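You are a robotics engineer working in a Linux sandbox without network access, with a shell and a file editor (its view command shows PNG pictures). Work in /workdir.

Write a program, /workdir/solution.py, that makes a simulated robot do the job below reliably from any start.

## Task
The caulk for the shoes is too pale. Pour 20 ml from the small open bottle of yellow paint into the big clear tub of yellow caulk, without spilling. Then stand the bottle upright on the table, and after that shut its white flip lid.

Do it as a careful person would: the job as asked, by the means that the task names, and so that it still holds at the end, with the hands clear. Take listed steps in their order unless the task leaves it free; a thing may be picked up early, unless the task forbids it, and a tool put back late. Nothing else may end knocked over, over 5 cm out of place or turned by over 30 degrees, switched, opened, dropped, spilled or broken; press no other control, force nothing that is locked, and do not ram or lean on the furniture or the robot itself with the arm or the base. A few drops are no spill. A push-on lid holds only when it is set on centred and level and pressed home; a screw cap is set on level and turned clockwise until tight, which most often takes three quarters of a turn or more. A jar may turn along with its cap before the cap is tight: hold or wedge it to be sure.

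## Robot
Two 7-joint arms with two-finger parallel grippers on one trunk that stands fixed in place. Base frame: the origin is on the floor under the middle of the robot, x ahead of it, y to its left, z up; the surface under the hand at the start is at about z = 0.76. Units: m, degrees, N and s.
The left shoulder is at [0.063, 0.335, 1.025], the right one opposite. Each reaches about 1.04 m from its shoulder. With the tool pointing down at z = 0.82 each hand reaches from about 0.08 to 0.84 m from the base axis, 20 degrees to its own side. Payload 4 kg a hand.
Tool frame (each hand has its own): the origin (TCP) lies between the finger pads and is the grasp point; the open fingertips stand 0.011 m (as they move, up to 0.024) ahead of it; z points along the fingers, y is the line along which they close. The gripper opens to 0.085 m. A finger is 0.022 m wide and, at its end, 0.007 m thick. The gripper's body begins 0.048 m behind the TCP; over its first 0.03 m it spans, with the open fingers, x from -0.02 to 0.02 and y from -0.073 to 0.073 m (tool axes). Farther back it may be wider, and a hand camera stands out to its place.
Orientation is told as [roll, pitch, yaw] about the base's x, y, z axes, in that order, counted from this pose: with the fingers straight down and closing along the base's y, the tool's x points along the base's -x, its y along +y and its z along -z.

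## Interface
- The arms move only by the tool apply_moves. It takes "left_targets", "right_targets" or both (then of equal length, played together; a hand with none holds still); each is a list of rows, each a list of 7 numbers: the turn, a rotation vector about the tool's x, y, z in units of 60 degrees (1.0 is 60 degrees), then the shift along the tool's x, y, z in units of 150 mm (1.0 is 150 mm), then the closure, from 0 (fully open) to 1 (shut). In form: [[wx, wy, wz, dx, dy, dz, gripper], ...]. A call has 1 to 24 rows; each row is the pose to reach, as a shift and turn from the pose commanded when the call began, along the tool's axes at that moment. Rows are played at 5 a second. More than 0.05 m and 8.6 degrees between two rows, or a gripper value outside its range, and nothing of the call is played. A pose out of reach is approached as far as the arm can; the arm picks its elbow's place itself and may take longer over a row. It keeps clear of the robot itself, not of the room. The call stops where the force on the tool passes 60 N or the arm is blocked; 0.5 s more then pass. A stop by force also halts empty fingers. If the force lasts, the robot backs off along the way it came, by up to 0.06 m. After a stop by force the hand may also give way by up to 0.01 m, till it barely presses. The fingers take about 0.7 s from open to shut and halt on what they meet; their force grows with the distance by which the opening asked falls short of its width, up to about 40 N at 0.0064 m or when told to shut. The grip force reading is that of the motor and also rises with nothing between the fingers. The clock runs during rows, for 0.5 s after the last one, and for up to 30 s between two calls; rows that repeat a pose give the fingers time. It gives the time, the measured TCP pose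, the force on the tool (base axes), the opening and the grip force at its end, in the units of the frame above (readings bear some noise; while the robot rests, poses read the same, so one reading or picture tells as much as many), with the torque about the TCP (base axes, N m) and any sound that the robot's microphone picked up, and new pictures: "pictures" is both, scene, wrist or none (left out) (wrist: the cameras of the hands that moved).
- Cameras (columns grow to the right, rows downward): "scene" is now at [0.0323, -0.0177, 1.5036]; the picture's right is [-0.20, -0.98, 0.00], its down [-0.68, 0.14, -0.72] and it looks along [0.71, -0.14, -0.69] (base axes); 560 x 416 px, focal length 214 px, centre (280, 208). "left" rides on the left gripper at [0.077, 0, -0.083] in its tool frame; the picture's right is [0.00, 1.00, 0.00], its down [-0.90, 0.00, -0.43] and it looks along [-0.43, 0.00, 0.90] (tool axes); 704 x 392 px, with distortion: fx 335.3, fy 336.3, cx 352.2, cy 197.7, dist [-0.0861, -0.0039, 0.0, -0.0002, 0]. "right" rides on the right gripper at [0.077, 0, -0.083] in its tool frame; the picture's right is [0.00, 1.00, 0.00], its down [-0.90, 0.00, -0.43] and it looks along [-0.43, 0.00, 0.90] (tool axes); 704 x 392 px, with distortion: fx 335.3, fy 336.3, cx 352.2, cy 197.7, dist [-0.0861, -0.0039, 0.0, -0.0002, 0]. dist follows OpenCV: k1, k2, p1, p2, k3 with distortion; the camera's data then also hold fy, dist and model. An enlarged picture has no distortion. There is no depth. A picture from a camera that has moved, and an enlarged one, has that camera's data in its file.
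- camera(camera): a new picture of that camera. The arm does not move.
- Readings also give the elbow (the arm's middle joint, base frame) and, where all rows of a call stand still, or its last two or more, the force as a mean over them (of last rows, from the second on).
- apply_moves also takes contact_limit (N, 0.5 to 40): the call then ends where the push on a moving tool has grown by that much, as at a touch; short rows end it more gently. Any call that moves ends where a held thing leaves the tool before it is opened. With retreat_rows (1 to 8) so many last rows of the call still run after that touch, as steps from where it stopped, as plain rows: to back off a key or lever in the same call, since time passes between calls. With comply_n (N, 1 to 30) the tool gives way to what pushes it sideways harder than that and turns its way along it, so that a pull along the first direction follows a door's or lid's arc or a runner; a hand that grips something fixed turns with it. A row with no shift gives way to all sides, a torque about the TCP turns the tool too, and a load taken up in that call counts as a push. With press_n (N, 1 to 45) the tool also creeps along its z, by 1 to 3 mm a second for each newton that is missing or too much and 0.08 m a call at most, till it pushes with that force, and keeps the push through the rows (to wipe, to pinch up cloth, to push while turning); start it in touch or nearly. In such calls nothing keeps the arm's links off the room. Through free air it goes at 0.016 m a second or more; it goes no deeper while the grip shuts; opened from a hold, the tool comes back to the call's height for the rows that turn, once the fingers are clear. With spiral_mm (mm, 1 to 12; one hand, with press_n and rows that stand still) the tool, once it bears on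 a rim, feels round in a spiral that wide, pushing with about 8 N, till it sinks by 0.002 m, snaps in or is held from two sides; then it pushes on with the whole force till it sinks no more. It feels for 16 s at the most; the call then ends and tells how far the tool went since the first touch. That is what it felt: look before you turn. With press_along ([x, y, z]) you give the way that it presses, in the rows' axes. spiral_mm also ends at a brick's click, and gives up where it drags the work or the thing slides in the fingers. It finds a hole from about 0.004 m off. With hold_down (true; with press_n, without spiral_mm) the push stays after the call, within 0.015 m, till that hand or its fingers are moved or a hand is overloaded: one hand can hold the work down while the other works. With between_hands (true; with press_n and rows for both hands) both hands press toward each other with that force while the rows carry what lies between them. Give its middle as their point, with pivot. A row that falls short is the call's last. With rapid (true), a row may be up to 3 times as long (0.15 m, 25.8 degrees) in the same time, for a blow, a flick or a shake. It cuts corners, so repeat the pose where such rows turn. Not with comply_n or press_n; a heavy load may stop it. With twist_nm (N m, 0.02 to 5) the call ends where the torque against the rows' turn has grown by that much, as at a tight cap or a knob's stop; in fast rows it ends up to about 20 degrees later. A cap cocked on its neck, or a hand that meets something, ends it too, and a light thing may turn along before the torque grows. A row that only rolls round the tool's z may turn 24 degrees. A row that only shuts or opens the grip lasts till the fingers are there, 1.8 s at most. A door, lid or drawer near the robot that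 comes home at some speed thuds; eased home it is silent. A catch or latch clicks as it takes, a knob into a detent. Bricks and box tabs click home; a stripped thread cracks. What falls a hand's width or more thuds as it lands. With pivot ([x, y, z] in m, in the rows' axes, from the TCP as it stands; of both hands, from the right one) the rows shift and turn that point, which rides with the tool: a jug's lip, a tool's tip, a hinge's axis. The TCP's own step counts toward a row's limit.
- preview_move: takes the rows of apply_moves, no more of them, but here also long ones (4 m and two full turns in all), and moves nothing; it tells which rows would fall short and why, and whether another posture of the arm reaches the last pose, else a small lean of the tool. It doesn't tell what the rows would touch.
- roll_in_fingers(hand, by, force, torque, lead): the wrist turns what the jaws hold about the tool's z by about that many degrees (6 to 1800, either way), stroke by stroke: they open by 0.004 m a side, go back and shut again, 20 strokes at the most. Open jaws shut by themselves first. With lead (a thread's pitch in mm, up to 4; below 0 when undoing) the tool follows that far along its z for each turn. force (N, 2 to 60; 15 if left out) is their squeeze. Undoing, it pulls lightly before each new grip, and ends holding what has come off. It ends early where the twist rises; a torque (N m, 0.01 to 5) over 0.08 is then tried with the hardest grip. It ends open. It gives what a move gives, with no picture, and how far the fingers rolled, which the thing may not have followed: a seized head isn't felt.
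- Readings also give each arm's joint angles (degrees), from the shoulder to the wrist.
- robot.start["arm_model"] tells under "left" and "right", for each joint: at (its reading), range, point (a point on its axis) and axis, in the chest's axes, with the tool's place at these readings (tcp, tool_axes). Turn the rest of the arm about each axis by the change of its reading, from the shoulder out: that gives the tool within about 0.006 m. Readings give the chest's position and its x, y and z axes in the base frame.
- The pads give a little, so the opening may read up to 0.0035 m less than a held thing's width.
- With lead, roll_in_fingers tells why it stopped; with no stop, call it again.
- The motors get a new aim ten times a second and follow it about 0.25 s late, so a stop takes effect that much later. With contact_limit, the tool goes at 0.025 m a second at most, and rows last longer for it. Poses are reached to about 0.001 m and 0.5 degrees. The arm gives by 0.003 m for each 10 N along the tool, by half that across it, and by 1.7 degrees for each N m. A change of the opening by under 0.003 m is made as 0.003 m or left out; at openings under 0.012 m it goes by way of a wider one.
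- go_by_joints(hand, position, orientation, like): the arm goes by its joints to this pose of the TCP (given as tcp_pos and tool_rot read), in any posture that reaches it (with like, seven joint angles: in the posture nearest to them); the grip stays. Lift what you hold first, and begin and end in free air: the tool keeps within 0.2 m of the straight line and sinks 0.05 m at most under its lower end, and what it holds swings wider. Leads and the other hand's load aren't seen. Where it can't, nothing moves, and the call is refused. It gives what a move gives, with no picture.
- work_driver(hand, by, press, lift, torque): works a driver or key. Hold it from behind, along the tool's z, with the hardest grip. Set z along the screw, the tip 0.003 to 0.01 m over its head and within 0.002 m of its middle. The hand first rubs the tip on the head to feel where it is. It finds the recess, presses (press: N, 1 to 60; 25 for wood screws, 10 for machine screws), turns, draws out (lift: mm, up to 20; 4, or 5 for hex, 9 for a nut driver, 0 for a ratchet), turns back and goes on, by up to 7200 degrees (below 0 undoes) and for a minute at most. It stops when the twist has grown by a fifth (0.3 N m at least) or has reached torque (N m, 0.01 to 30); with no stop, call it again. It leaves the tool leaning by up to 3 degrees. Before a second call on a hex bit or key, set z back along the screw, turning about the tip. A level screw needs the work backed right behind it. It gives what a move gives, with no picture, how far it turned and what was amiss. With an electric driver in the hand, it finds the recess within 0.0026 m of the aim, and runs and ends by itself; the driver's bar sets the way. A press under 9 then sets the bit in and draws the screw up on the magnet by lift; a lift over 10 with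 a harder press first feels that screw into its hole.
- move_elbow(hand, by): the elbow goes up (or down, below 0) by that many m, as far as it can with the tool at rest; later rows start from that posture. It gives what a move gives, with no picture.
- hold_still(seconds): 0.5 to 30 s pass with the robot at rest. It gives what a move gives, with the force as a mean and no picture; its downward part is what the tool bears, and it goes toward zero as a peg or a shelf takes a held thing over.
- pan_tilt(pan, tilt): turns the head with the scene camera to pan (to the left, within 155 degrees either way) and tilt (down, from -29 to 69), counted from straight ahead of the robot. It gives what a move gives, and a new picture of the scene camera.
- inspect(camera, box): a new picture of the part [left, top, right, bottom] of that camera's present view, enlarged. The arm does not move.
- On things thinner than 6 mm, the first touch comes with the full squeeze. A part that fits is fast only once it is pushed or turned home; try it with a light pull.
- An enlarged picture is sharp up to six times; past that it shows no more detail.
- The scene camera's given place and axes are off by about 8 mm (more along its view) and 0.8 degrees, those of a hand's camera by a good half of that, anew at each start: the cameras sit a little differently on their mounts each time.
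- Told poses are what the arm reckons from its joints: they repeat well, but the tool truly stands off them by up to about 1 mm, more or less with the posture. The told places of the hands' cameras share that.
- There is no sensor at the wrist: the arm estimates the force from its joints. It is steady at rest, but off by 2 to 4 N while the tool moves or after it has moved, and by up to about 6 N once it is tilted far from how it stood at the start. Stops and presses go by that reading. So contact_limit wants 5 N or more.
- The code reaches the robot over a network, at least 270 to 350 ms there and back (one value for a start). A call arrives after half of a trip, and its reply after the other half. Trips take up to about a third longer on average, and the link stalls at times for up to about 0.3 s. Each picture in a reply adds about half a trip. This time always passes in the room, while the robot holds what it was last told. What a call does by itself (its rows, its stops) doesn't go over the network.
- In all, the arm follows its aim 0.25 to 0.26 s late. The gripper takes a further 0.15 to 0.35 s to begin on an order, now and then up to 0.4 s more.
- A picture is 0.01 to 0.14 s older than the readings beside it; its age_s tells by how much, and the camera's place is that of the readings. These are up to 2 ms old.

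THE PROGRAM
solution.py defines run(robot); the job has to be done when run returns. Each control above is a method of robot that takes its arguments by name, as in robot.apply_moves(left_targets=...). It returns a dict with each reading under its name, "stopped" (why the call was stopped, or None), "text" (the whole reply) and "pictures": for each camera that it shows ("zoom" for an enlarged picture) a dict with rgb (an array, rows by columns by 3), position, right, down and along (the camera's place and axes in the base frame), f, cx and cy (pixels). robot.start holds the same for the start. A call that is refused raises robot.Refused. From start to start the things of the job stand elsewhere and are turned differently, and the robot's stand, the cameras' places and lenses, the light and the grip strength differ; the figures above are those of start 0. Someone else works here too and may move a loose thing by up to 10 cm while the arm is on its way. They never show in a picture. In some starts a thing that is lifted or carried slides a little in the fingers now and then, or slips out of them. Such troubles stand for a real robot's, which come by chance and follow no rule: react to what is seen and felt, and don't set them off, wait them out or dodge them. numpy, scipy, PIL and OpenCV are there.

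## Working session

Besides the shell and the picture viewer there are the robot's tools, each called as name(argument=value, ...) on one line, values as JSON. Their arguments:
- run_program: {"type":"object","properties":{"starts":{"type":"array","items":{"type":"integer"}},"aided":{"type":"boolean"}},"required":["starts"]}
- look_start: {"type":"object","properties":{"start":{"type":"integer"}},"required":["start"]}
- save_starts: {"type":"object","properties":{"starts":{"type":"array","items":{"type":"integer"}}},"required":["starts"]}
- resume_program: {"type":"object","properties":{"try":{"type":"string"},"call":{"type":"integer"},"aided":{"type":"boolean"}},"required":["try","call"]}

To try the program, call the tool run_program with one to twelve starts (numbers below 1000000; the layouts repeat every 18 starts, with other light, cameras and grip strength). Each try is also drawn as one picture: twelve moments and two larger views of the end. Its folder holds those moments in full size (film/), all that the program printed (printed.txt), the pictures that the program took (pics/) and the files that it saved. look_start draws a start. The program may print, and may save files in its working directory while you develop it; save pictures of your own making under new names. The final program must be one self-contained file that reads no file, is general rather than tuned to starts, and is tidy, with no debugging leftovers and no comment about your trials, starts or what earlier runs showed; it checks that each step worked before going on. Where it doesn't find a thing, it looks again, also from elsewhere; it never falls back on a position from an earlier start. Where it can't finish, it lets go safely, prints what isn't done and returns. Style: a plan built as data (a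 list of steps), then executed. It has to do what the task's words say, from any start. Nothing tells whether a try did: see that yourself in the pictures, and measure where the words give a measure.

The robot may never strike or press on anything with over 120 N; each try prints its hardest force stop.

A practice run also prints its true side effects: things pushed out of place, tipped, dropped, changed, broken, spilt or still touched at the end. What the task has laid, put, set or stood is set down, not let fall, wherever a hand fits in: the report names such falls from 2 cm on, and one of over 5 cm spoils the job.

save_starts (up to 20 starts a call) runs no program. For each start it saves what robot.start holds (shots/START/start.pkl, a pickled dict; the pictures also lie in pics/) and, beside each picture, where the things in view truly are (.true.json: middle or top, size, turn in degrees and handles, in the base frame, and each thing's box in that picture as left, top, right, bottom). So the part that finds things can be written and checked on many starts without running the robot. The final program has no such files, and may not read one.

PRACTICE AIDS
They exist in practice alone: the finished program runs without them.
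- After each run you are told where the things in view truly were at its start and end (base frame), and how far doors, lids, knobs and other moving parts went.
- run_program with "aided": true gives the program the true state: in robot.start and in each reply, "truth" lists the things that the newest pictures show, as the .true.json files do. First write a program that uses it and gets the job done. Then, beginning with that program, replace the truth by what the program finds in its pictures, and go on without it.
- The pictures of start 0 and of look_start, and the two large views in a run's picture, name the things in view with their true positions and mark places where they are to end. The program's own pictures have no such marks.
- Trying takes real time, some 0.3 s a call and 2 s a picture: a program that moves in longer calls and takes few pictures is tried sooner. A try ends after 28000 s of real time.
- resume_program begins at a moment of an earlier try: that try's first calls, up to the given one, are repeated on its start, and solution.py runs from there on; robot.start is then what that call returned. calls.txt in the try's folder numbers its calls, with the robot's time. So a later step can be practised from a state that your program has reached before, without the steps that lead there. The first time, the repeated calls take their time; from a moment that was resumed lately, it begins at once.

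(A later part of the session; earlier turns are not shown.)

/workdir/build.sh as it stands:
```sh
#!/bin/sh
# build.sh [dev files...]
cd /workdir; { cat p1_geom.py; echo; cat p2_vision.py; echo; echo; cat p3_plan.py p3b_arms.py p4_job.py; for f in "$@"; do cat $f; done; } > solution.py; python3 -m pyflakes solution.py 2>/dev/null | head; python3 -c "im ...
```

```bash
cd /workdir && cat p4_job.py
```

```text
# ---------------------------------------------------------------- the job

WANTED_ML, NEAR_ENOUGH_ML = 20.0, 2.5
NEWTONS_PER_ML = 0.01177
SAFE_TILT = 55
WORK_SPOT, WORK_RADIUS = (0.55, 0.12), 0.17
HINGE_AZIMUTH, HINGE_LEEWAY = -140, 52
WIDE, LOOSE, SHUT = 0.22, 0.54, 1.0

# Where the hands look from (hand, place, azimuth, dip) and the head's tilt: a first round, and a second if need be.
SURVEYS = [
    ([(HELPER, (0.50, -0.27, 1.10), 55, 35), (HOLDER, (0.64, 0.40, 1.10), -78, 32), (HOLDER, (0.50, 0.27, 1.10), -55, 35)], 50),
    ([(HELPER, (0.55, -0.15, 1.18), 30, 50), (HOLDER, (0.72, 0.20, 1.15), -75, 45), (HOLDER, (0.42, 0.22, 1.20), -25, 50)], 60),
]
GRIP_AZIMUTHS = (-70, -85, -55, -100, -40, -115, -25, -130, -10, 5)
POUR_AZIMUTHS = (-90, -105, -75, -120, -135)
WATCH_AZIMUTHS = (70, 50, 90, 30)
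PUSH_DIPS = (55, 45, 65)

# The ml that one dip gives, by the bottle's weight (N) and the steepest tilt of the dip (degrees).
DIP_TILTS = (91, 94, 97, 100, 103, 106, 109, 112, 115, 118)
DIP_ML = {
    0.3: (0.0, 0.1, 0.4, 1.0, 1.9, 3.0, 4.1, 5.0, 5.9, 6.6),
    0.4: (0.1, 0.7, 1.8, 3.6, 5.9, 8.1, 10.1, 11.8, 13.1, 14.1),
    0.5: (1.0, 2.5, 4.8, 7.9, 11.2, 14.4, 17.1, 19.2, 20.8, 22.1),
    0.6: (3.4, 6.1, 9.5, 13.4, 17.4, 21.2, 24.3, 26.7, 28.6, 30.0),
    0.7: (7.5, 11.2, 15.4, 19.8, 24.2, 28.3, 31.6, 34.2, 36.3, 37.8),
}


def tilt_for(wanted, weight):
    amounts = [np.interp(weight, list(DIP_ML), column) for column in zip(*DIP_ML.values())]
    return np.interp(wanted, amounts, DIP_TILTS)


def pour_path(grip, tub, held, azimuth):
    return [grip, at_height(grip, CARRY_Z)] + [pouring_pose(tub, held, azimuth, tilt) for tilt in (0, SAFE_TILT, DIP_TILTS[-1])]


class Job:
    """What is known of the things, and the steps of the job."""

    def __init__(self, robot):
        self.arms = Arms(robot)
        self.clutter = Clutter()
        self.map([View(picture) for picture in robot.start['pictures'].values()])
        self.tub = self.bottle = self.lid_angle = None
        self.lid_looks = []
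        self.around = None      # the azimuth from which the holder's fingers are round the bottle
        self.held = None        # the bottle's frame in the holder's, while it is gripped and seen
        self.first_held = self.first_seen = self.last_seen = None
        self.first_weight = self.weight = None
        self.pours = 0
        self.stood = self.lid_shut = self.clear = False

    # ---- looking

    def map(self, views):
        for view in views:
            self.clutter.add(view, self.arms.balls(HOLDER, HELPER))

    def room(self, *others, **options):
        """The obstacles: the clutter, the tub and the given points."""
        return Room(self.clutter.points(), tub_points(self.tub), *others, **options)

    def room_of(self, hand):
        return self.room(skin(*self.arms.balls(HELPER if hand == HOLDER else HOLDER)))

    def hinge(self):
        return azimuth_of(self.bottle.R[:, 0])

    def sight(self):
        """Measures the standing bottle with the holder's camera; gives the view and the bottle as it has it."""
        for _ in range(2):
            view = self.arms.look(HOLDER)
            found = find_standing(view, self.bottle, self.lid_angle)
            if found is not None:
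                seen, self.lid_angle = found
                self.bottle = onto_table(view, seen)
                return view, seen
        raise Trouble('the bottle does not stand where it was seen before')

    def watch_tub(self):
        """Measures the tub with the helper's camera."""
        tub = find_tub([self.arms.look(HELPER)])
        if tub is None or np.linalg.norm(tub.p - self.tub.p) > 0.03:
            raise Trouble('the tub does not stand where it was seen before')
        return tub

    # ---- planning

    def rate_pour(self, room, bottle, grip_azimuth):
        """The ease of pouring after a grip from this azimuth, and the posture to come in with."""
        grip = grip_pose(bottle, grip_azimuth)
        held = compose(invert(grip), bottle)
        best = (-1.0, None)
        for azimuth in POUR_AZIMUTHS if room.hand_gap(way_in(grip)) > 0 else ():
            path = way_in(grip)[:2] + pour_path(grip, self.tub, held, azimuth)
            best = max(best, best_posture(self.arms.kinematics[HOLDER], room, path), key=lambda rating: rating[0])
            if best[0] > 0.4:
                break
        return best

    def rate_shutting(self, room, bottle):
        """The ease of shutting the lid, and how: the holder's azimuth and posture, the helper's dip and posture."""
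        best = (-1.0, None)
        for azimuth in sorted(GRIP_AZIMUTHS[:4], key=lambda azimuth: abs(wrap(azimuth - azimuth_of(bottle.R[:, 0]) - 55))):
            grip = grip_pose(bottle, azimuth)
            holding, posture = best_posture(self.arms.kinematics[HOLDER], room, way_in(grip))
            if holding > max(0, best[0]):
                beside = self.room(skin(*hand_balls(grip, 2 * BOTTLE_RADIUS)), opening=0)
                for dip in PUSH_DIPS:
                    pushing, push_posture = best_posture(self.arms.kinematics[HELPER], beside, lid_stroke(bottle, dip), True)
                    if min(holding, pushing) > best[0]:
                        best = (min(holding, pushing), (azimuth, posture, dip, push_posture))
                    if best[0] > 0.3:
                        return best
        return best

    def rate_place(self, room, bottle, leeway):
        """The ease of the work that is left with the bottle standing so, its hinge off by up to `leeway` degrees."""
        if (math.dist(bottle.p[:2], WORK_SPOT) > WORK_RADIUS or room.bottle_gap([bottle]) < 0.02
                or abs(wrap(azimuth_of(bottle.R[:, 0]) - HINGE_AZIMUTH)) > HINGE_LEEWAY - leeway):
            return -1.0
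        worst = 1.0
        for off in {-leeway, leeway}:
            if worst > 0.1:
                worst = min(worst, self.rate_shutting(room, Pose(bottle.p, turn(UP, off) @ bottle.R))[0])
        if worst > 0.1 and not self.has_poured():
            worst = min(worst, max(self.rate_pour(room, bottle, azimuth)[0] for azimuth in GRIP_AZIMUTHS[:2]))
        return worst

    def choose_place(self):
        """The frame, on bare table, at which the rest of the work is easy and that is soonest reached."""
        room = self.room()
        spots = [spot for spot in table_grid(0.04).reshape(-1, 3)
                 if math.dist(spot[:2], WORK_SPOT) < WORK_RADIUS - 0.02 and self.clutter.is_bare(spot)]

        def effort(place):
            return (math.dist(place.p[:2], WORK_SPOT) + 0.3 * np.linalg.norm(place.p - self.bottle.p)
                    + 0.001 * np.linalg.norm(turn_between(self.bottle.R, place.R)))

        places = [standing(spot, HINGE_AZIMUTH + off) for spot in spots for off in (-30, -15, 0, 15, 30)]
        return pick(sorted(places, key=effort), lambda place: (self.rate_place(room, place, 18), None),
                    'work on the bottle', good=0.3, least=0.1)[0]

    # ---- handling the bottle

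    def come_behind(self, azimuth, posture):
        """Brings the holder's open fingers behind the bottle, looking at it on the way."""
        self.leave()
        self.arms.travel(HOLDER, way_in(grip_pose(self.bottle, azimuth))[0], posture)
        self.arms.set_fingers(HOLDER, WIDE)
        for above in (0.055, 0):
            self.arms.move(HOLDER, shifted(way_in(grip_pose(self.bottle, azimuth))[1], UP * above))
            self.sight()

    def come_round(self, azimuth, posture):
        """Brings the holder's open fingers round the bottle."""
        self.come_behind(azimuth, posture)
        self.around = azimuth
        self.arms.move(HOLDER, *way_in(grip_pose(self.bottle, azimuth))[1:], step=0.015)

    def come_round_to_pour(self):
        if self.around is None:
            room = self.room_of(HOLDER)
            self.come_round(*pick(GRIP_AZIMUTHS[:4], lambda azimuth: self.rate_pour(room, self.bottle, azimuth),
                                  'pour', good=0.35))

    def check_opening(self):
        if not 0.028 < self.arms.opening(HOLDER) < 0.036:
            raise Trouble('the fingers did not close on the body of the bottle')

    def grasp(self):
        """Centres the fingers on the bottle, shuts them and notes how it sits between them."""
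        self.sight()
        self.arms.move(HOLDER, grip_pose(self.bottle, self.around))
        self.arms.set_fingers(HOLDER, SHUT)
        self.check_opening()
        view, seen = self.sight()
        tool = self.arms.pose(HOLDER)
        self.bottle = shifted(self.bottle, tool.R[:, 1] * ((tool.p - self.bottle.p) @ tool.R[:, 1]))
        self.held = self.first_held = compose(invert(tool), self.bottle)
        self.first_seen = self.last_seen = compose(invert(tool), fit_held(view, tool, seen, self.lid_angle) or seen)

    def check_grip(self):
        """Follows a little sliding of the bottle in the fingers; more than that is trouble."""
        tool = self.arms.pose(HOLDER)
        seen = fit_held(self.arms.look(HOLDER), tool, compose(tool, self.last_seen), self.lid_angle)
        if seen is None or self.arms.opening(HOLDER) < 0.0285:
            self.held = None
            raise Trouble('the bottle slipped')
        seen = compose(invert(tool), seen)
        self.last_seen = seen
        self.held = compose(compose(seen, invert(self.first_seen)), self.first_held)
        change = compose(invert(self.first_held), self.held)
        if lean_of(change) > 18 or np.linalg.norm(placed(change, UP * GRIP_HEIGHT) - UP * GRIP_HEIGHT) > 0.018:
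            raise Trouble('the bottle slid in the fingers')

    def carry(self, *goals):
        """Carries the bottle through the goals, checking the grip at each, and more often as it rises."""
        for goal in goals:
            while goal.p[2] > self.arms.aimed[HOLDER].p[2] + 0.03 and self.arms.aimed[HOLDER].p[2] < 0.9:
                self.arms.move(HOLDER, shifted(self.arms.aimed[HOLDER], UP * 0.02), step=0.01)
                self.check_grip()
            self.arms.move(HOLDER, goal, step=0.02, degrees=6)
            self.check_grip()

    def set_down(self):
        """Lowers the bottle, upright if its lean is known, until the table bears it, and loosens the fingers."""
        start = self.arms.aimed[HOLDER]
        end = at_height(start, TABLE_Z + GRIP_HEIGHT)
        near = start
        if self.held is not None:
            bottle = compose(start, self.held)
            self.bottle = standing(placed(bottle, UP * GRIP_HEIGHT), azimuth_of(bottle.R[:, 0]))
            end = compose(self.bottle, invert(self.held))
            start = at_height(end, max(start.p[2], end.p[2] + 0.008))
            near = shifted(end, UP * 0.008)
            self.arms.move(HOLDER, start)
        path = through([start, near], 0.005, 5) + through([near, shifted(end, -0.006 * UP)], 0.0015, 5)
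        for first in range(0, len(path), 24):
            if self.arms.play(HOLDER, path[first:first + 24], contact_limit=7):
                break
        self.held = None
        self.arms.play(HOLDER, [self.arms.aimed[HOLDER]] * 3, [0.59, LOOSE, LOOSE])
        self.arms.set_fingers(HOLDER, WIDE)

    def leave(self):
        """Draws the holder's open fingers back from the bottle."""
        if self.around is not None:
            self.arms.set_fingers(HOLDER, WIDE)
            tool = self.arms.aimed[HOLDER]
            level = shifted(tool, -0.025 * heading(azimuth_of(tool.R[:, 2])))
            self.around = None
            self.arms.move(HOLDER, level, backed_off(level, APPROACH - 0.02), step=0.015)

    def recover(self):
        """Sets down what is held, takes both hands up and forgets where things stood."""
        arms = self.arms
        if arms.pose(HELPER).p[2] < TRAVEL_Z - 0.01:
            arms.move(HELPER, at_height(arms.aimed[HELPER], TRAVEL_Z))
        arms.set_fingers(HELPER, 0.0)
        if arms.closure[HOLDER] == SHUT and arms.opening(HOLDER) > 0.002:
            tool = arms.aimed[HOLDER]
            if tool.p[2] > TABLE_Z + GRIP_HEIGHT + 0.03 and math.dist(tool.p[:2], self.bottle.p[:2]) > 0.02:
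                home = grip_pose(self.bottle, self.around)
                arms.move(HOLDER, *(at_height(pose, CARRY_Z + 0.06) for pose in (tool, home)), step=0.02, degrees=6)
            self.set_down()
        if arms.closure[HOLDER] != SHUT:
            self.leave()
        self.around = self.held = self.bottle = None
        self.lid_angle = 0 if self.lid_shut else None
        arms.move(HOLDER, at_height(arms.aimed[HOLDER], TRAVEL_Z))
        arms.set_fingers(HOLDER, 0.0)

    # ---- the steps

    def survey(self):
        arms = self.arms
        for looks, tilt in SURVEYS:
            views = []
            for hand, place, azimuth, dip in looks:
                goal = Pose(np.array(place), aim(azimuth, dip))
                posture = best_posture(arms.kinematics[hand], Room([-UP]), [goal], True)[1]
                if posture is not None:
                    arms.travel(hand, goal, posture)
                views.append(arms.look(hand))
                self.map(views[-1:])
            views.append(View(arms.call('pan_tilt', pan=0, tilt=tilt)['pictures']['scene']))
            self.map(views[-1:])
            tub, foot = find_tub(views), spot_bottle(views)
            if tub is not None and foot is not None:
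                self.tub, self.bottle = tub, standing(foot, 0)
                self.clutter.forget(np.vstack([tub_points(tub), foot]))
                return
        raise Trouble('did not find the tub' if tub is None else 'did not find the bottle standing on the table')

    def see_lid(self):
        """One close look at the bottle, each time from another side."""
        room = self.room_of(HOLDER)
        azimuth, posture = pick(sorted(GRIP_AZIMUTHS, key=self.lid_looks.count), lambda azimuth: best_posture(
            self.arms.kinematics[HOLDER], room, way_in(grip_pose(self.bottle, azimuth))), 'see the lid', good=0.6)
        self.lid_looks.append(azimuth)
        self.come_behind(azimuth, posture)

    def is_in_place(self):
        return self.lid_shut or self.rate_place(self.room(), self.bottle, 0 if self.first_weight else 10) > 0.1

    def bring(self):
        """One carry to a good place, which also turns the bottle as far toward it as the arm can."""
        kinematics, room, goal = self.arms.kinematics[HOLDER], self.room_of(HOLDER), self.choose_place()
        firsts, lasts = ([azimuth for azimuth in GRIP_AZIMUTHS
                          if best_posture(kinematics, room, way_in(grip_pose(bottle, azimuth)))[0] > 0.15]
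                         for bottle in (self.bottle, goal))

        def rate(option):
            start, end = grip_pose(self.bottle, option[0]), grip_pose(goal, option[1])
            held = compose(invert(start), self.bottle)
            for way in ways_across(start, end):
                gap = room.bottle_gap([compose(pose, held) for pose in through(way, 0.02, 15)])
                if gap > min(0.02, room.bottle_gap([self.bottle]) - 0.005):
                    score, posture = best_posture(kinematics, room, way_in(start) + way + way_in(end)[::-1])
                    if score > 0.15:
                        return score, (way, posture)
            return -1.0, None

        def turn_left_over(option):
            return max(8, abs(wrap(self.hinge() + option[1] - option[0] - azimuth_of(goal.R[:, 0]))))

        options = sorted(itertools.product(firsts, lasts), key=turn_left_over)
        (azimuth, _), (way, posture) = pick(options, rate, 'carry the bottle to a clear spot', good=0.3)
        self.come_round(azimuth, posture)
        self.grasp()
        self.carry(shifted(self.arms.aimed[HOLDER], UP * 0.012), *through(way, 0.06, 40))
        self.set_down()
        self.leave()
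        self.sight()

    def feel_weight(self, grip):
        """Takes the bottle just off the table and lets it go: the change of the force (x, y, z) as its weight leaves."""
        arms = self.arms
        arms.play(HOLDER, [grip, grip, shifted(grip, UP * 0.0025)], [LOOSE, SHUT, SHUT])
        self.check_opening()
        loaded = np.array(arms.rest(0.5)[f'{HOLDER}_mean force'])
        arms.set_fingers(HOLDER, LOOSE)
        return arms.rest(0.5)[f'{HOLDER}_mean force'] - loaded

    def weigh(self):
        """The mean of many readings, without those that stray or that a jolt of the arm has spoilt."""
        self.come_round_to_pour()
        readings = []
        for _ in range(4):
            grip = grip_pose(self.bottle, self.around)
            self.arms.move(HOLDER, grip)
            readings += [self.feel_weight(grip) for _ in range(8)]
            self.sight()
            good = [z for x, y, z in readings if math.hypot(x, y) < 0.15 and abs(z - np.median(readings, axis=0)[2]) < 0.08]
            if len(good) >= 13:
                self.weight = float(np.mean(good))
                self.first_weight = self.first_weight if self.pours else self.weight
                return
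        raise Trouble('the readings of the weight do not agree')

    def poured(self):
        return (self.first_weight - self.weight) / NEWTONS_PER_ML

    def has_poured(self):
        return self.pours >= 3 or (self.weight is not None and self.poured() > WANTED_ML - NEAR_ENOUGH_ML)

    def dip(self, azimuth):
        """Tips the bottle over the tub for a fixed time and rights it again."""
        tilt = tilt_for(WANTED_ML - self.poured(), self.weight)
        upright, safe, steep = (pouring_pose(self.tub, self.held, azimuth, angle) for angle in (0, SAFE_TILT, tilt))
        down = [pouring_pose(self.tub, self.held, azimuth, angle) for angle in np.linspace(SAFE_TILT, tilt, 9)]
        self.arms.move(HOLDER, safe)
        self.pours, self.weight = self.pours + 1, None
        self.arms.play(HOLDER, down[1:] + [steep] + down[-2::-1])
        self.arms.move(HOLDER, safe, upright, degrees=8, rows=8)

    def pour(self):
        arms = self.arms
        room = self.room_of(HELPER)
        azimuth, posture = pick(WATCH_AZIMUTHS, lambda azimuth: best_posture(
            arms.kinematics[HELPER], room, [watching_pose(self.tub, azimuth)], True), 'watch the tub')
        arms.travel(HELPER, watching_pose(self.tub, azimuth), posture)
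        self.tub = self.watch_tub()
        self.come_round_to_pour()
        self.grasp()
        grip, room = arms.aimed[HOLDER], self.room_of(HOLDER)
        azimuth, _ = pick(POUR_AZIMUTHS, lambda azimuth: ease(arms.kinematics[HOLDER], room, through(
            pour_path(grip, self.tub, self.held, azimuth), 0.04, 10), arms.joints(HOLDER)), 'pour', good=0.45, least=0.05)
        self.carry(at_height(grip, CARRY_Z))
        self.carry(pouring_pose(self.tub, self.held, azimuth, 0))
        self.watch_tub()
        self.dip(azimuth)
        self.check_grip()
        arms.move(HOLDER, at_height(grip, CARRY_Z), step=0.025, rows=10)
        self.carry(shifted(grip, UP * 0.05))
        self.set_down()
        self.sight()

    def stand(self):
        """Takes the hand away and sees that the bottle stands by itself."""
        self.leave()
        self.arms.rest(1.0)
        self.sight()
        self.stood = True

    def press_lid(self, above):
        """Presses the nearly shut lid down with the helper's finger; tells whether the finger got down to a shut lid."""
        arms, bottom = self.arms, shifted(above, -0.013 * UP)
        for _ in range(3):
            arms.play(HELPER, through([arms.aimed[HELPER], bottom], 0.001, 5), contact_limit=6)
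            if above.p[2] - arms.pose(HELPER).p[2] > 0.0075:
                return True
        return False

    def shut_lid(self):
        """The holder steadies the standing bottle while the helper swings the stiff lid over, and lets go for the press."""
        arms = self.arms
        score, how = self.rate_shutting(self.room_of(HOLDER), self.bottle)
        if score <= 0:
            raise Trouble('found no safe way to shut the lid')
        azimuth, posture, dip, push_posture = how
        self.come_round(azimuth, posture)
        self.grasp()
        stroke = lid_stroke(self.bottle, dip)
        arms.travel(HELPER, stroke[0], push_posture)
        arms.set_fingers(HELPER, SHUT)
        arms.move(HELPER, *stroke[1:3], step=0.02)
        arms.heard = ''
        arms.move(HELPER, *stroke[3:], step=0.004)
        arms.set_fingers(HOLDER, LOOSE)
        arms.rest(2.0)
        pressed = self.press_lid(stroke[-1])
        arms.move(HELPER, shifted(stroke[-1], UP * 0.02), step=0.008)
        arms.move(HELPER, stroke[1], stroke[0])
        arms.set_fingers(HELPER, 0.0)
        nozzle = placed(compose(arms.pose(HOLDER), self.last_seen), ring(0.002, 0.002, NOZZLE[0][1], 8))
        if 'click' not in arms.heard and (not pressed or nozzle_signs(arms.look(HOLDER), nozzle).max() > 0.2):
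            raise Trouble('the lid did not click shut')
        self.lid_shut, self.lid_angle = True, 0

    def clear_hands(self):
        if self.around is not None:
            self.leave()
            self.sight()
        self.arms.move(HOLDER, at_height(self.arms.aimed[HOLDER], TRAVEL_Z))
        self.clear = True


Step = namedtuple('Step', 'goal action is_done')

# The first step that is not done is taken next, so a step comes round again when its result is lost.
PLAN = [
    Step('find the tub and the bottle', Job.survey, lambda job: job.bottle is not None),
    Step('see how the lid stands', Job.see_lid, lambda job: job.lid_angle is not None),
    Step('bring the bottle to a clear spot, its hinge toward the helper', Job.bring, Job.is_in_place),
    Step('weigh the bottle', Job.weigh, lambda job: job.weight is not None),
    Step('pour 20 ml into the tub', Job.pour, Job.has_poured),
    Step('stand the bottle upright on the table', Job.stand, lambda job: job.stood),
    Step('shut the lid', Job.shut_lid, lambda job: job.lid_shut),
    Step('clear the hands', Job.clear_hands, lambda job: job.clear),
]
MOST_STEPS, MOST_TROUBLES = 60, 8


def run(robot):
    job, troubles = Job(robot), 0
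    for _ in range(MOST_STEPS):
        step = next((step for step in PLAN if not step.is_done(job)), None)
        if step is None or troubles == MOST_TROUBLES:
            break
        try:
            step.action(job)
        except Trouble as trouble:
            troubles += 1
            print(f'Could not {step.goal} yet: {trouble}.')
            with contextlib.suppress(Trouble):
                job.recover()
    if step is None:
        print(f'Poured {job.poured():.1f} ml by weight; the bottle stands with its lid shut.')
    else:
        print('Not done: ' + '; '.join(later.goal for later in PLAN[PLAN.index(step):]) + '.')
```

```bash
cd /workdir && cat dev_common.py dev_cal.py dev_nopour.py rv.py t16.py t18.py ds.py t13.py; cat cal.json; ls runs | tail -40
```

```text
# ======== dev only
import os, pickle, time, json
START = int(os.getcwd().split('start')[-1]) if 'start' in os.getcwd() else -1
LOG = open('log.txt', 'w')
def log(*a): print(*a, file=LOG, flush=True)
def truth(job, name):
    for th in job.arms.state.get('truth', []):
        if th['name'] == name: return th
def _wrap_step(step):
    def action(job):
        t0, w0, c0 = job.arms.state['time_s'], time.time(), time.process_time()
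        try:
            getattr(Job, step.action.__name__)(job)
        finally:
            t = truth(job, 'paint bottle'); b = job.bottle
            log(step.action.__name__, 't %.0f-%.0f wall %.0f cpu %.1f' % (t0, job.arms.state['time_s'], time.time() - w0, time.process_time() - c0),
                'bottle', b and b.p[:2].round(3), b and round(job.hinge()), job.lid_angle, 'true', t and (t['centre'], wrap(t['yaw'] + 90), t['tilt']), 'around', job.around, 'w', job.weight)
    return step._replace(action=action)
PLAN[:] = [_wrap_step(s) for s in PLAN]
_pick = pick
def pick(options, rate, what, **k):
    scores = []
    def r(o):
        x = rate(o); scores.append(x[0]); return x
    res = _pick(options, r, what, **k); log('   pick', what, (res[0].p.round(2), round(azimuth_of(res[0].R[:, 0]))) if isinstance(res[0], Pose) else res[0], 'ease %.2f' % max(scores), 'of', len(scores)); return res
_check = Job.check_grip
def check_grip(self):
    try: _check(self)
    finally:
        t = truth(self, 'paint bottle'); b = self.held and compose(self.arms.pose(HOLDER), self.held)
        c = self.held and compose(invert(self.first_held), self.held)
        if c is None or lean_of(c) > 4 or (t and t['tilt'] > 2): log('   grip t', self.arms.state['time_s'], 'z', self.arms.pose(HOLDER).p[2], b and (placed(b, UP * 0.051).round(3), round(lean_of(b))), t and (t['centre'], t['tilt']), self.arms.opening(HOLDER))
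Job.check_grip = check_grip
_map = Job.map
MAPS = []
def map_(self, views):
    _map(self, views)
    MAPS.append(([v.camera for v in views], {k: v for k, v in self.arms.state.items() if k != 'pictures'}))
    if len(MAPS) <= 5: pickle.dump(MAPS, open('maps.pkl', 'wb'))
Job.map = map_
_fw = Job.feel_weight
def feel_weight(self, grip):
    r = _fw(self, grip); print('W', self.pours, *np.round(r, 2), file=WLOG, flush=True); return r
WLOG = open('weigh.txt', 'w')
Job.feel_weight = feel_weight
_rec = Job.recover
def recover(self):
    try: _rec(self)
    except Trouble as e:
        log('   RECOVER FAILED', e); raise
    finally:
        t = truth(self, 'paint bottle'); log('   recovered t', self.arms.state['time_s'], t and (t['centre'], t['tilt']))
Job.recover = recover
_press = Job.press_lid
def press_lid(self, above):
    def st():
        self.arms.state = dict(self.arms.state, truth=self.arms.robot.camera(camera='left').get('truth', []))
        b, l = truth(self, 'paint bottle'), truth(self, 'flip lid'); return b and (b['centre'], b['tilt'], l and l['now'])
    a = st(); r = _press(self, above); log('   press', a, '->', st(), r, 'depth %.4f' % (above.p[2] - self.arms.pose(HELPER).p[2]), self.arms.state['right_force'], self.arms.heard); return r
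Job.press_lid = press_lid
# pour on the bare table, one dip with given (tilt, hold)
CAL = json.load(open('/workdir/cal.json')).get(str(START))
FAKE = []
_pp = pouring_pose
def pouring_pose(tub, held, azimuth, tilt):
    return _pp(FAKE[0] if FAKE else tub, held, azimuth, tilt)
_pour = Job.pour
def pour(self):
    room = self.room_of(HOLDER); grip = grip_pose(self.bottle, self.around); held = compose(invert(grip), self.bottle)
    spots = [p for p in table_grid(0.04).reshape(-1, 3) if 0.38 < p[0] < 0.68 and -0.2 < p[1] < 0.2 and np.linalg.norm(p - self.tub.p) > 0.17 and np.linalg.norm(p - self.bottle.p) > 0.12 and self.clutter.is_bare(p)]
    spots.sort(key=lambda p: math.dist(p[:2], (0.5, -0.1)))
    def rate(p):
        FAKE[:] = [standing(p, 0)]
        return max(ease(self.arms.kinematics[HOLDER], room, through(pour_path(grip, self.tub, held, az), 0.04, 10), self.arms.joints(HOLDER))[0] for az in POUR_AZIMUTHS), None
    FAKE[:] = [standing(pick(spots, rate, 'fake', good=0.2, least=0.06)[0], 0)]
    _pour(self)
Job.pour = pour
_dip = Job.dip
_tf = tilt_for
def dip(self, azimuth):
    global tilt_for
    tilt_for = (lambda wanted, w: _tf(CAL, w)) if CAL and not self.pours else _tf
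    log('   DIP [%.2f, 1] took 0' % tilt_for(WANTED_ML - self.poured(), self.weight), 'w', self.weight, 'lean', round(lean_of(compose(invert(self.first_held), self.held)), 1))
    _dip(self, azimuth)
Job.dip = dip
def dip(self, azimuth):
    upright, safe = (pouring_pose(self.tub, self.held, azimuth, angle) for angle in (0, SAFE_TILT))
    self.arms.move(HOLDER, safe); self.arms.look(HOLDER); self.arms.move(HOLDER, upright)
    self.pours = 3
Job.dip = dip
def weigh(self):
    self.come_round_to_pour()
    arms, R = self.arms, []
    def series(n): return [arms.rest(0.5)['left_mean force'] for _ in range(n)]
    for variant in 'ABC':
        self.sight(); arms.set_fingers(HOLDER, LOOSE)
        base = grip_pose(self.bottle, self.around)
        if variant == 'B': arms.move(HOLDER, shifted(base, -UP * 0.018), shifted(base, -UP * 0.008), step=0.005)
        for i in range(6):
            grip = arms.aimed[HOLDER] if variant == 'B' else base
            if variant != 'B': arms.move(HOLDER, grip)
            self.squeeze()
            if variant == 'C': arms.play(HOLDER, [shifted(grip, UP * 0.008)] * 2 + [shifted(grip, UP * 0.002)])
            else: arms.play(HOLDER, [shifted(grip, UP * 0.0025)])
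            a = series(4); z0 = arms.pose(HOLDER).p.copy()
            arms.set_fingers(HOLDER, 0.55)
            b = series(4)
            R.append((variant, a, b, z0, arms.pose(HOLDER).p.copy(), arms.state['left_joint angles']))
    pickle.dump(R, open('weigh.pkl', 'wb'))
    self.weight = self.first_weight = 0.58
    self.sight()
Job.weigh = weigh
# load a run's picture as a View
import json,numpy as np
from PIL import Image, ImageDraw
exec(open('/workdir/solution.py').read().split('# ======== dev only')[0])
def pic(path):
    j=json.load(open(path.replace('.png','.json'))); j={k:(np.array(v) if isinstance(v,list) else v) for k,v in j.items()}
    j['rgb']=np.array(Image.open(path).convert('RGB')); return j
def view(path): return View(pic(path))
def crop(v,pts,z=4,extra=()):
    w=v.project(pts); lo=np.maximum(w.min(0).astype(int),0); hi=w.max(0).astype(int)
    ims=[v.camera['rgb']]+[np.dstack([np.clip(e*255,0,255).astype(np.uint8)]*3) for e in extra]
    return np.hstack([cv2.resize(i[lo[1]:hi[1],lo[0]:hi[0]],None,fx=z,fy=z,interpolation=cv2.INTER_CUBIC) for i in ims])
from rv import *
from ds import *
import time,glob
rng=np.random.default_rng(0)
def one(v,B,h,op):
    g=standing(B[:2]+rng.uniform(-0.01,0.01,2),0 if op is None else h+rng.uniform(-15,15)); t0=time.time()
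    f=find_standing(v,g,op)
    if f is None: return 'None'
    b=onto_table(v,f[0]); e=(b.p[:2]-B[:2])*1000; sh=fit_standing(v,f[0],f[1] or 128)[1]
    return f"{e[0]:.0f},{e[1]:.0f} h{wrap(azimuth_of(b.R[:,0])-h):.0f} {f[1]} {sh:.2f}"
for f in sorted(glob.glob('runs/022_start36/pics/*left.png')+glob.glob('runs/023_start36/pics/*left.png')):
    v=view(f)
    if v.position[2]<1.05: print(f[-24:],round((v.camera['rgb'].max(2)>=251).mean(),2),one(v,np.array([0.724,0.074]),106,None),'|',one(v,np.array([0.724,0.074]),106,128))
for s in STARTS:
    D=data(s); o=str(s)
    for k in('mid','ready','at','reshut'):
        b=tr(D[k],'paint bottle'); o+=' |'+one(View(D[k]['pic']),np.array(b['centre']),b['yaw']+90,None if k in('mid','ready') else 128)
    print(o)
from rv import *
import sys
def show(f,B,h,op=128):
    v=view(f); g=standing(B,h); fr,sh=fit_standing(v,g,op); print(f[-22:],v.position.round(3),((fr.p-g.p)*1000).round(),round(sh,2),find_standing(v,g,op) is not None)
    im=v.camera['rgb'].copy()
    for part in [placed(fr,rings(p)) for p in(LABEL,BAND,CAP,NOZZLE)]+[placed(lid_frame(fr,op),1.1*rings(LID))]:
        cv2.polylines(im,[cv2.convexHull(np.round(v.project(part)).astype(np.int32))],True,(255,0,0),1)
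    c=lambda i:i[60:392,230:480]
    return np.hstack([c(v.camera['rgb']),c(im)]+[c(np.dstack([np.clip(e*255,0,255).astype(np.uint8)]*3)) for e in(v.orange,v.blue,v.dark)])
if __name__=='__main__':
    import glob
    ims=[show('runs/028_start54/pics/045_left.png',[0.725,0.079],108)]
    fs=[f for f in sorted(glob.glob('runs/028_start48/pics/*left.png')) if pic(f)['position'][2]<0.95][:5]
    ims+=[show(f,[0.763,-0.065],102) for f in fs]
    Image.fromarray(np.vstack([ims[0],ims[-1]])).save('/tmp/m.png')
import pickle,glob,numpy as np
from PIL import Image, ImageDraw
STARTS=[18,19,21,22,23,24,25,26,27,31,32,33]
def data(s):
    return {d['tag']:d for d in pickle.load(open(f'/workdir/runs/019_start{s}/data.pkl','rb'))}
def tr(d,name):
    for t in d['truth']:
        if t['name']==name: return t
def montage(ims,cols,out,scale=1.0,labels=None):
    ims=[Image.fromarray(np.ascontiguousarray(i).astype(np.uint8)).convert('RGB') for i in ims]
    w=int(max(i.width for i in ims)*scale);h=int(max(i.height for i in ims)*scale)
    W=Image.new('RGB',(w*cols,h*((len(ims)+cols-1)//cols)))
    for k,i in enumerate(ims):
        i=i.resize((int(i.width*scale),int(i.height*scale)),Image.LANCZOS)
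        if labels: ImageDraw.Draw(i).text((3,3),str(labels[k]),fill=(255,0,0))
        W.paste(i,(w*(k%cols),h*(k//cols)))
    W.save(out)
# offline planning check with the dataset's surveys
from ds import *
import time,sys
exec(open('solution.py').read().split('# ======== dev only')[0])
class R:
    Refused=Exception
class Stop(Exception): pass
_pick=pick; res={}
def pick(options,rate,what,**k):
    res[what[:4]]=_pick(options,rate,what,**k); return res[what[:4]]
for s in STARTS:
    D=data(s); r=R(); r.start=dict(D['start_left']['state'],pictures={c:D['start_'+c]['pic'] for c in('scene','left','right')})
    j=Job(r); j.arms.state=D['survey_scene']['state']; V=[View(D['survey_'+c]['pic']) for c in('scene','left','right')]; j.map(V)
    j.tub=find_tub(V); foot=spot_bottle(V); b=tr(D['ready'],'paint bottle'); j.bottle=standing(foot,b['yaw']+90); j.clutter.forget(np.vstack([tub_points(j.tub),foot])); j.lid_angle=128
    o=f"{s} B {foot[:2].round(2)} h {j.hinge():.0f} tub {j.tub.p[:2].round(2)}"
    def come(az,q): raise Stop
    j.come_round=come
    for n in range(5):
        if j.is_in_place(): break
        t0=time.time()
        try: j.bring()
        except Stop: pass
        except Trouble as e: o+=f' TROUBLE {e}'; break
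        (a,b_),(way,q)=res['carr']; g=res['work'][0]; j.bottle=standing(g.p,j.hinge()+b_-a); o+=f" | {g.p[:2].round(2)}{azimuth_of(g.R[:,0]):.0f} {a}->{b_} way{len(way)} h {j.hinge():.0f} {time.time()-t0:.1f}s"
    sc,how=j.rate_shutting(j.room(),j.bottle)
    print(o,'shut %.2f'%sc,how and (how[0],how[2]))
{"57": 15, "61": 16, "62": 14, "59": 16}020_start24
021_start36
021_start38
021_start39
021_start40
021_start43
021_start44
021_start45
021_start46
021_start49
021_start50
022_start36
023_start36
024_start36
025_start37
025_start38
025_start39
025_start40
025_start41
025_start42
025_start43
025_start44
025_start45
025_start46
025_start49
025_start50
026_start38
027_start38
028_start47
028_start48
028_start51
028_start52
028_start53
028_start54
028_start57
028_start58
028_start59
028_start61
028_start62
028_start67
```

```bash
cd /workdir && ./build.sh dev_common.py && grep -c FAKE solution.py
```

```text
0
```

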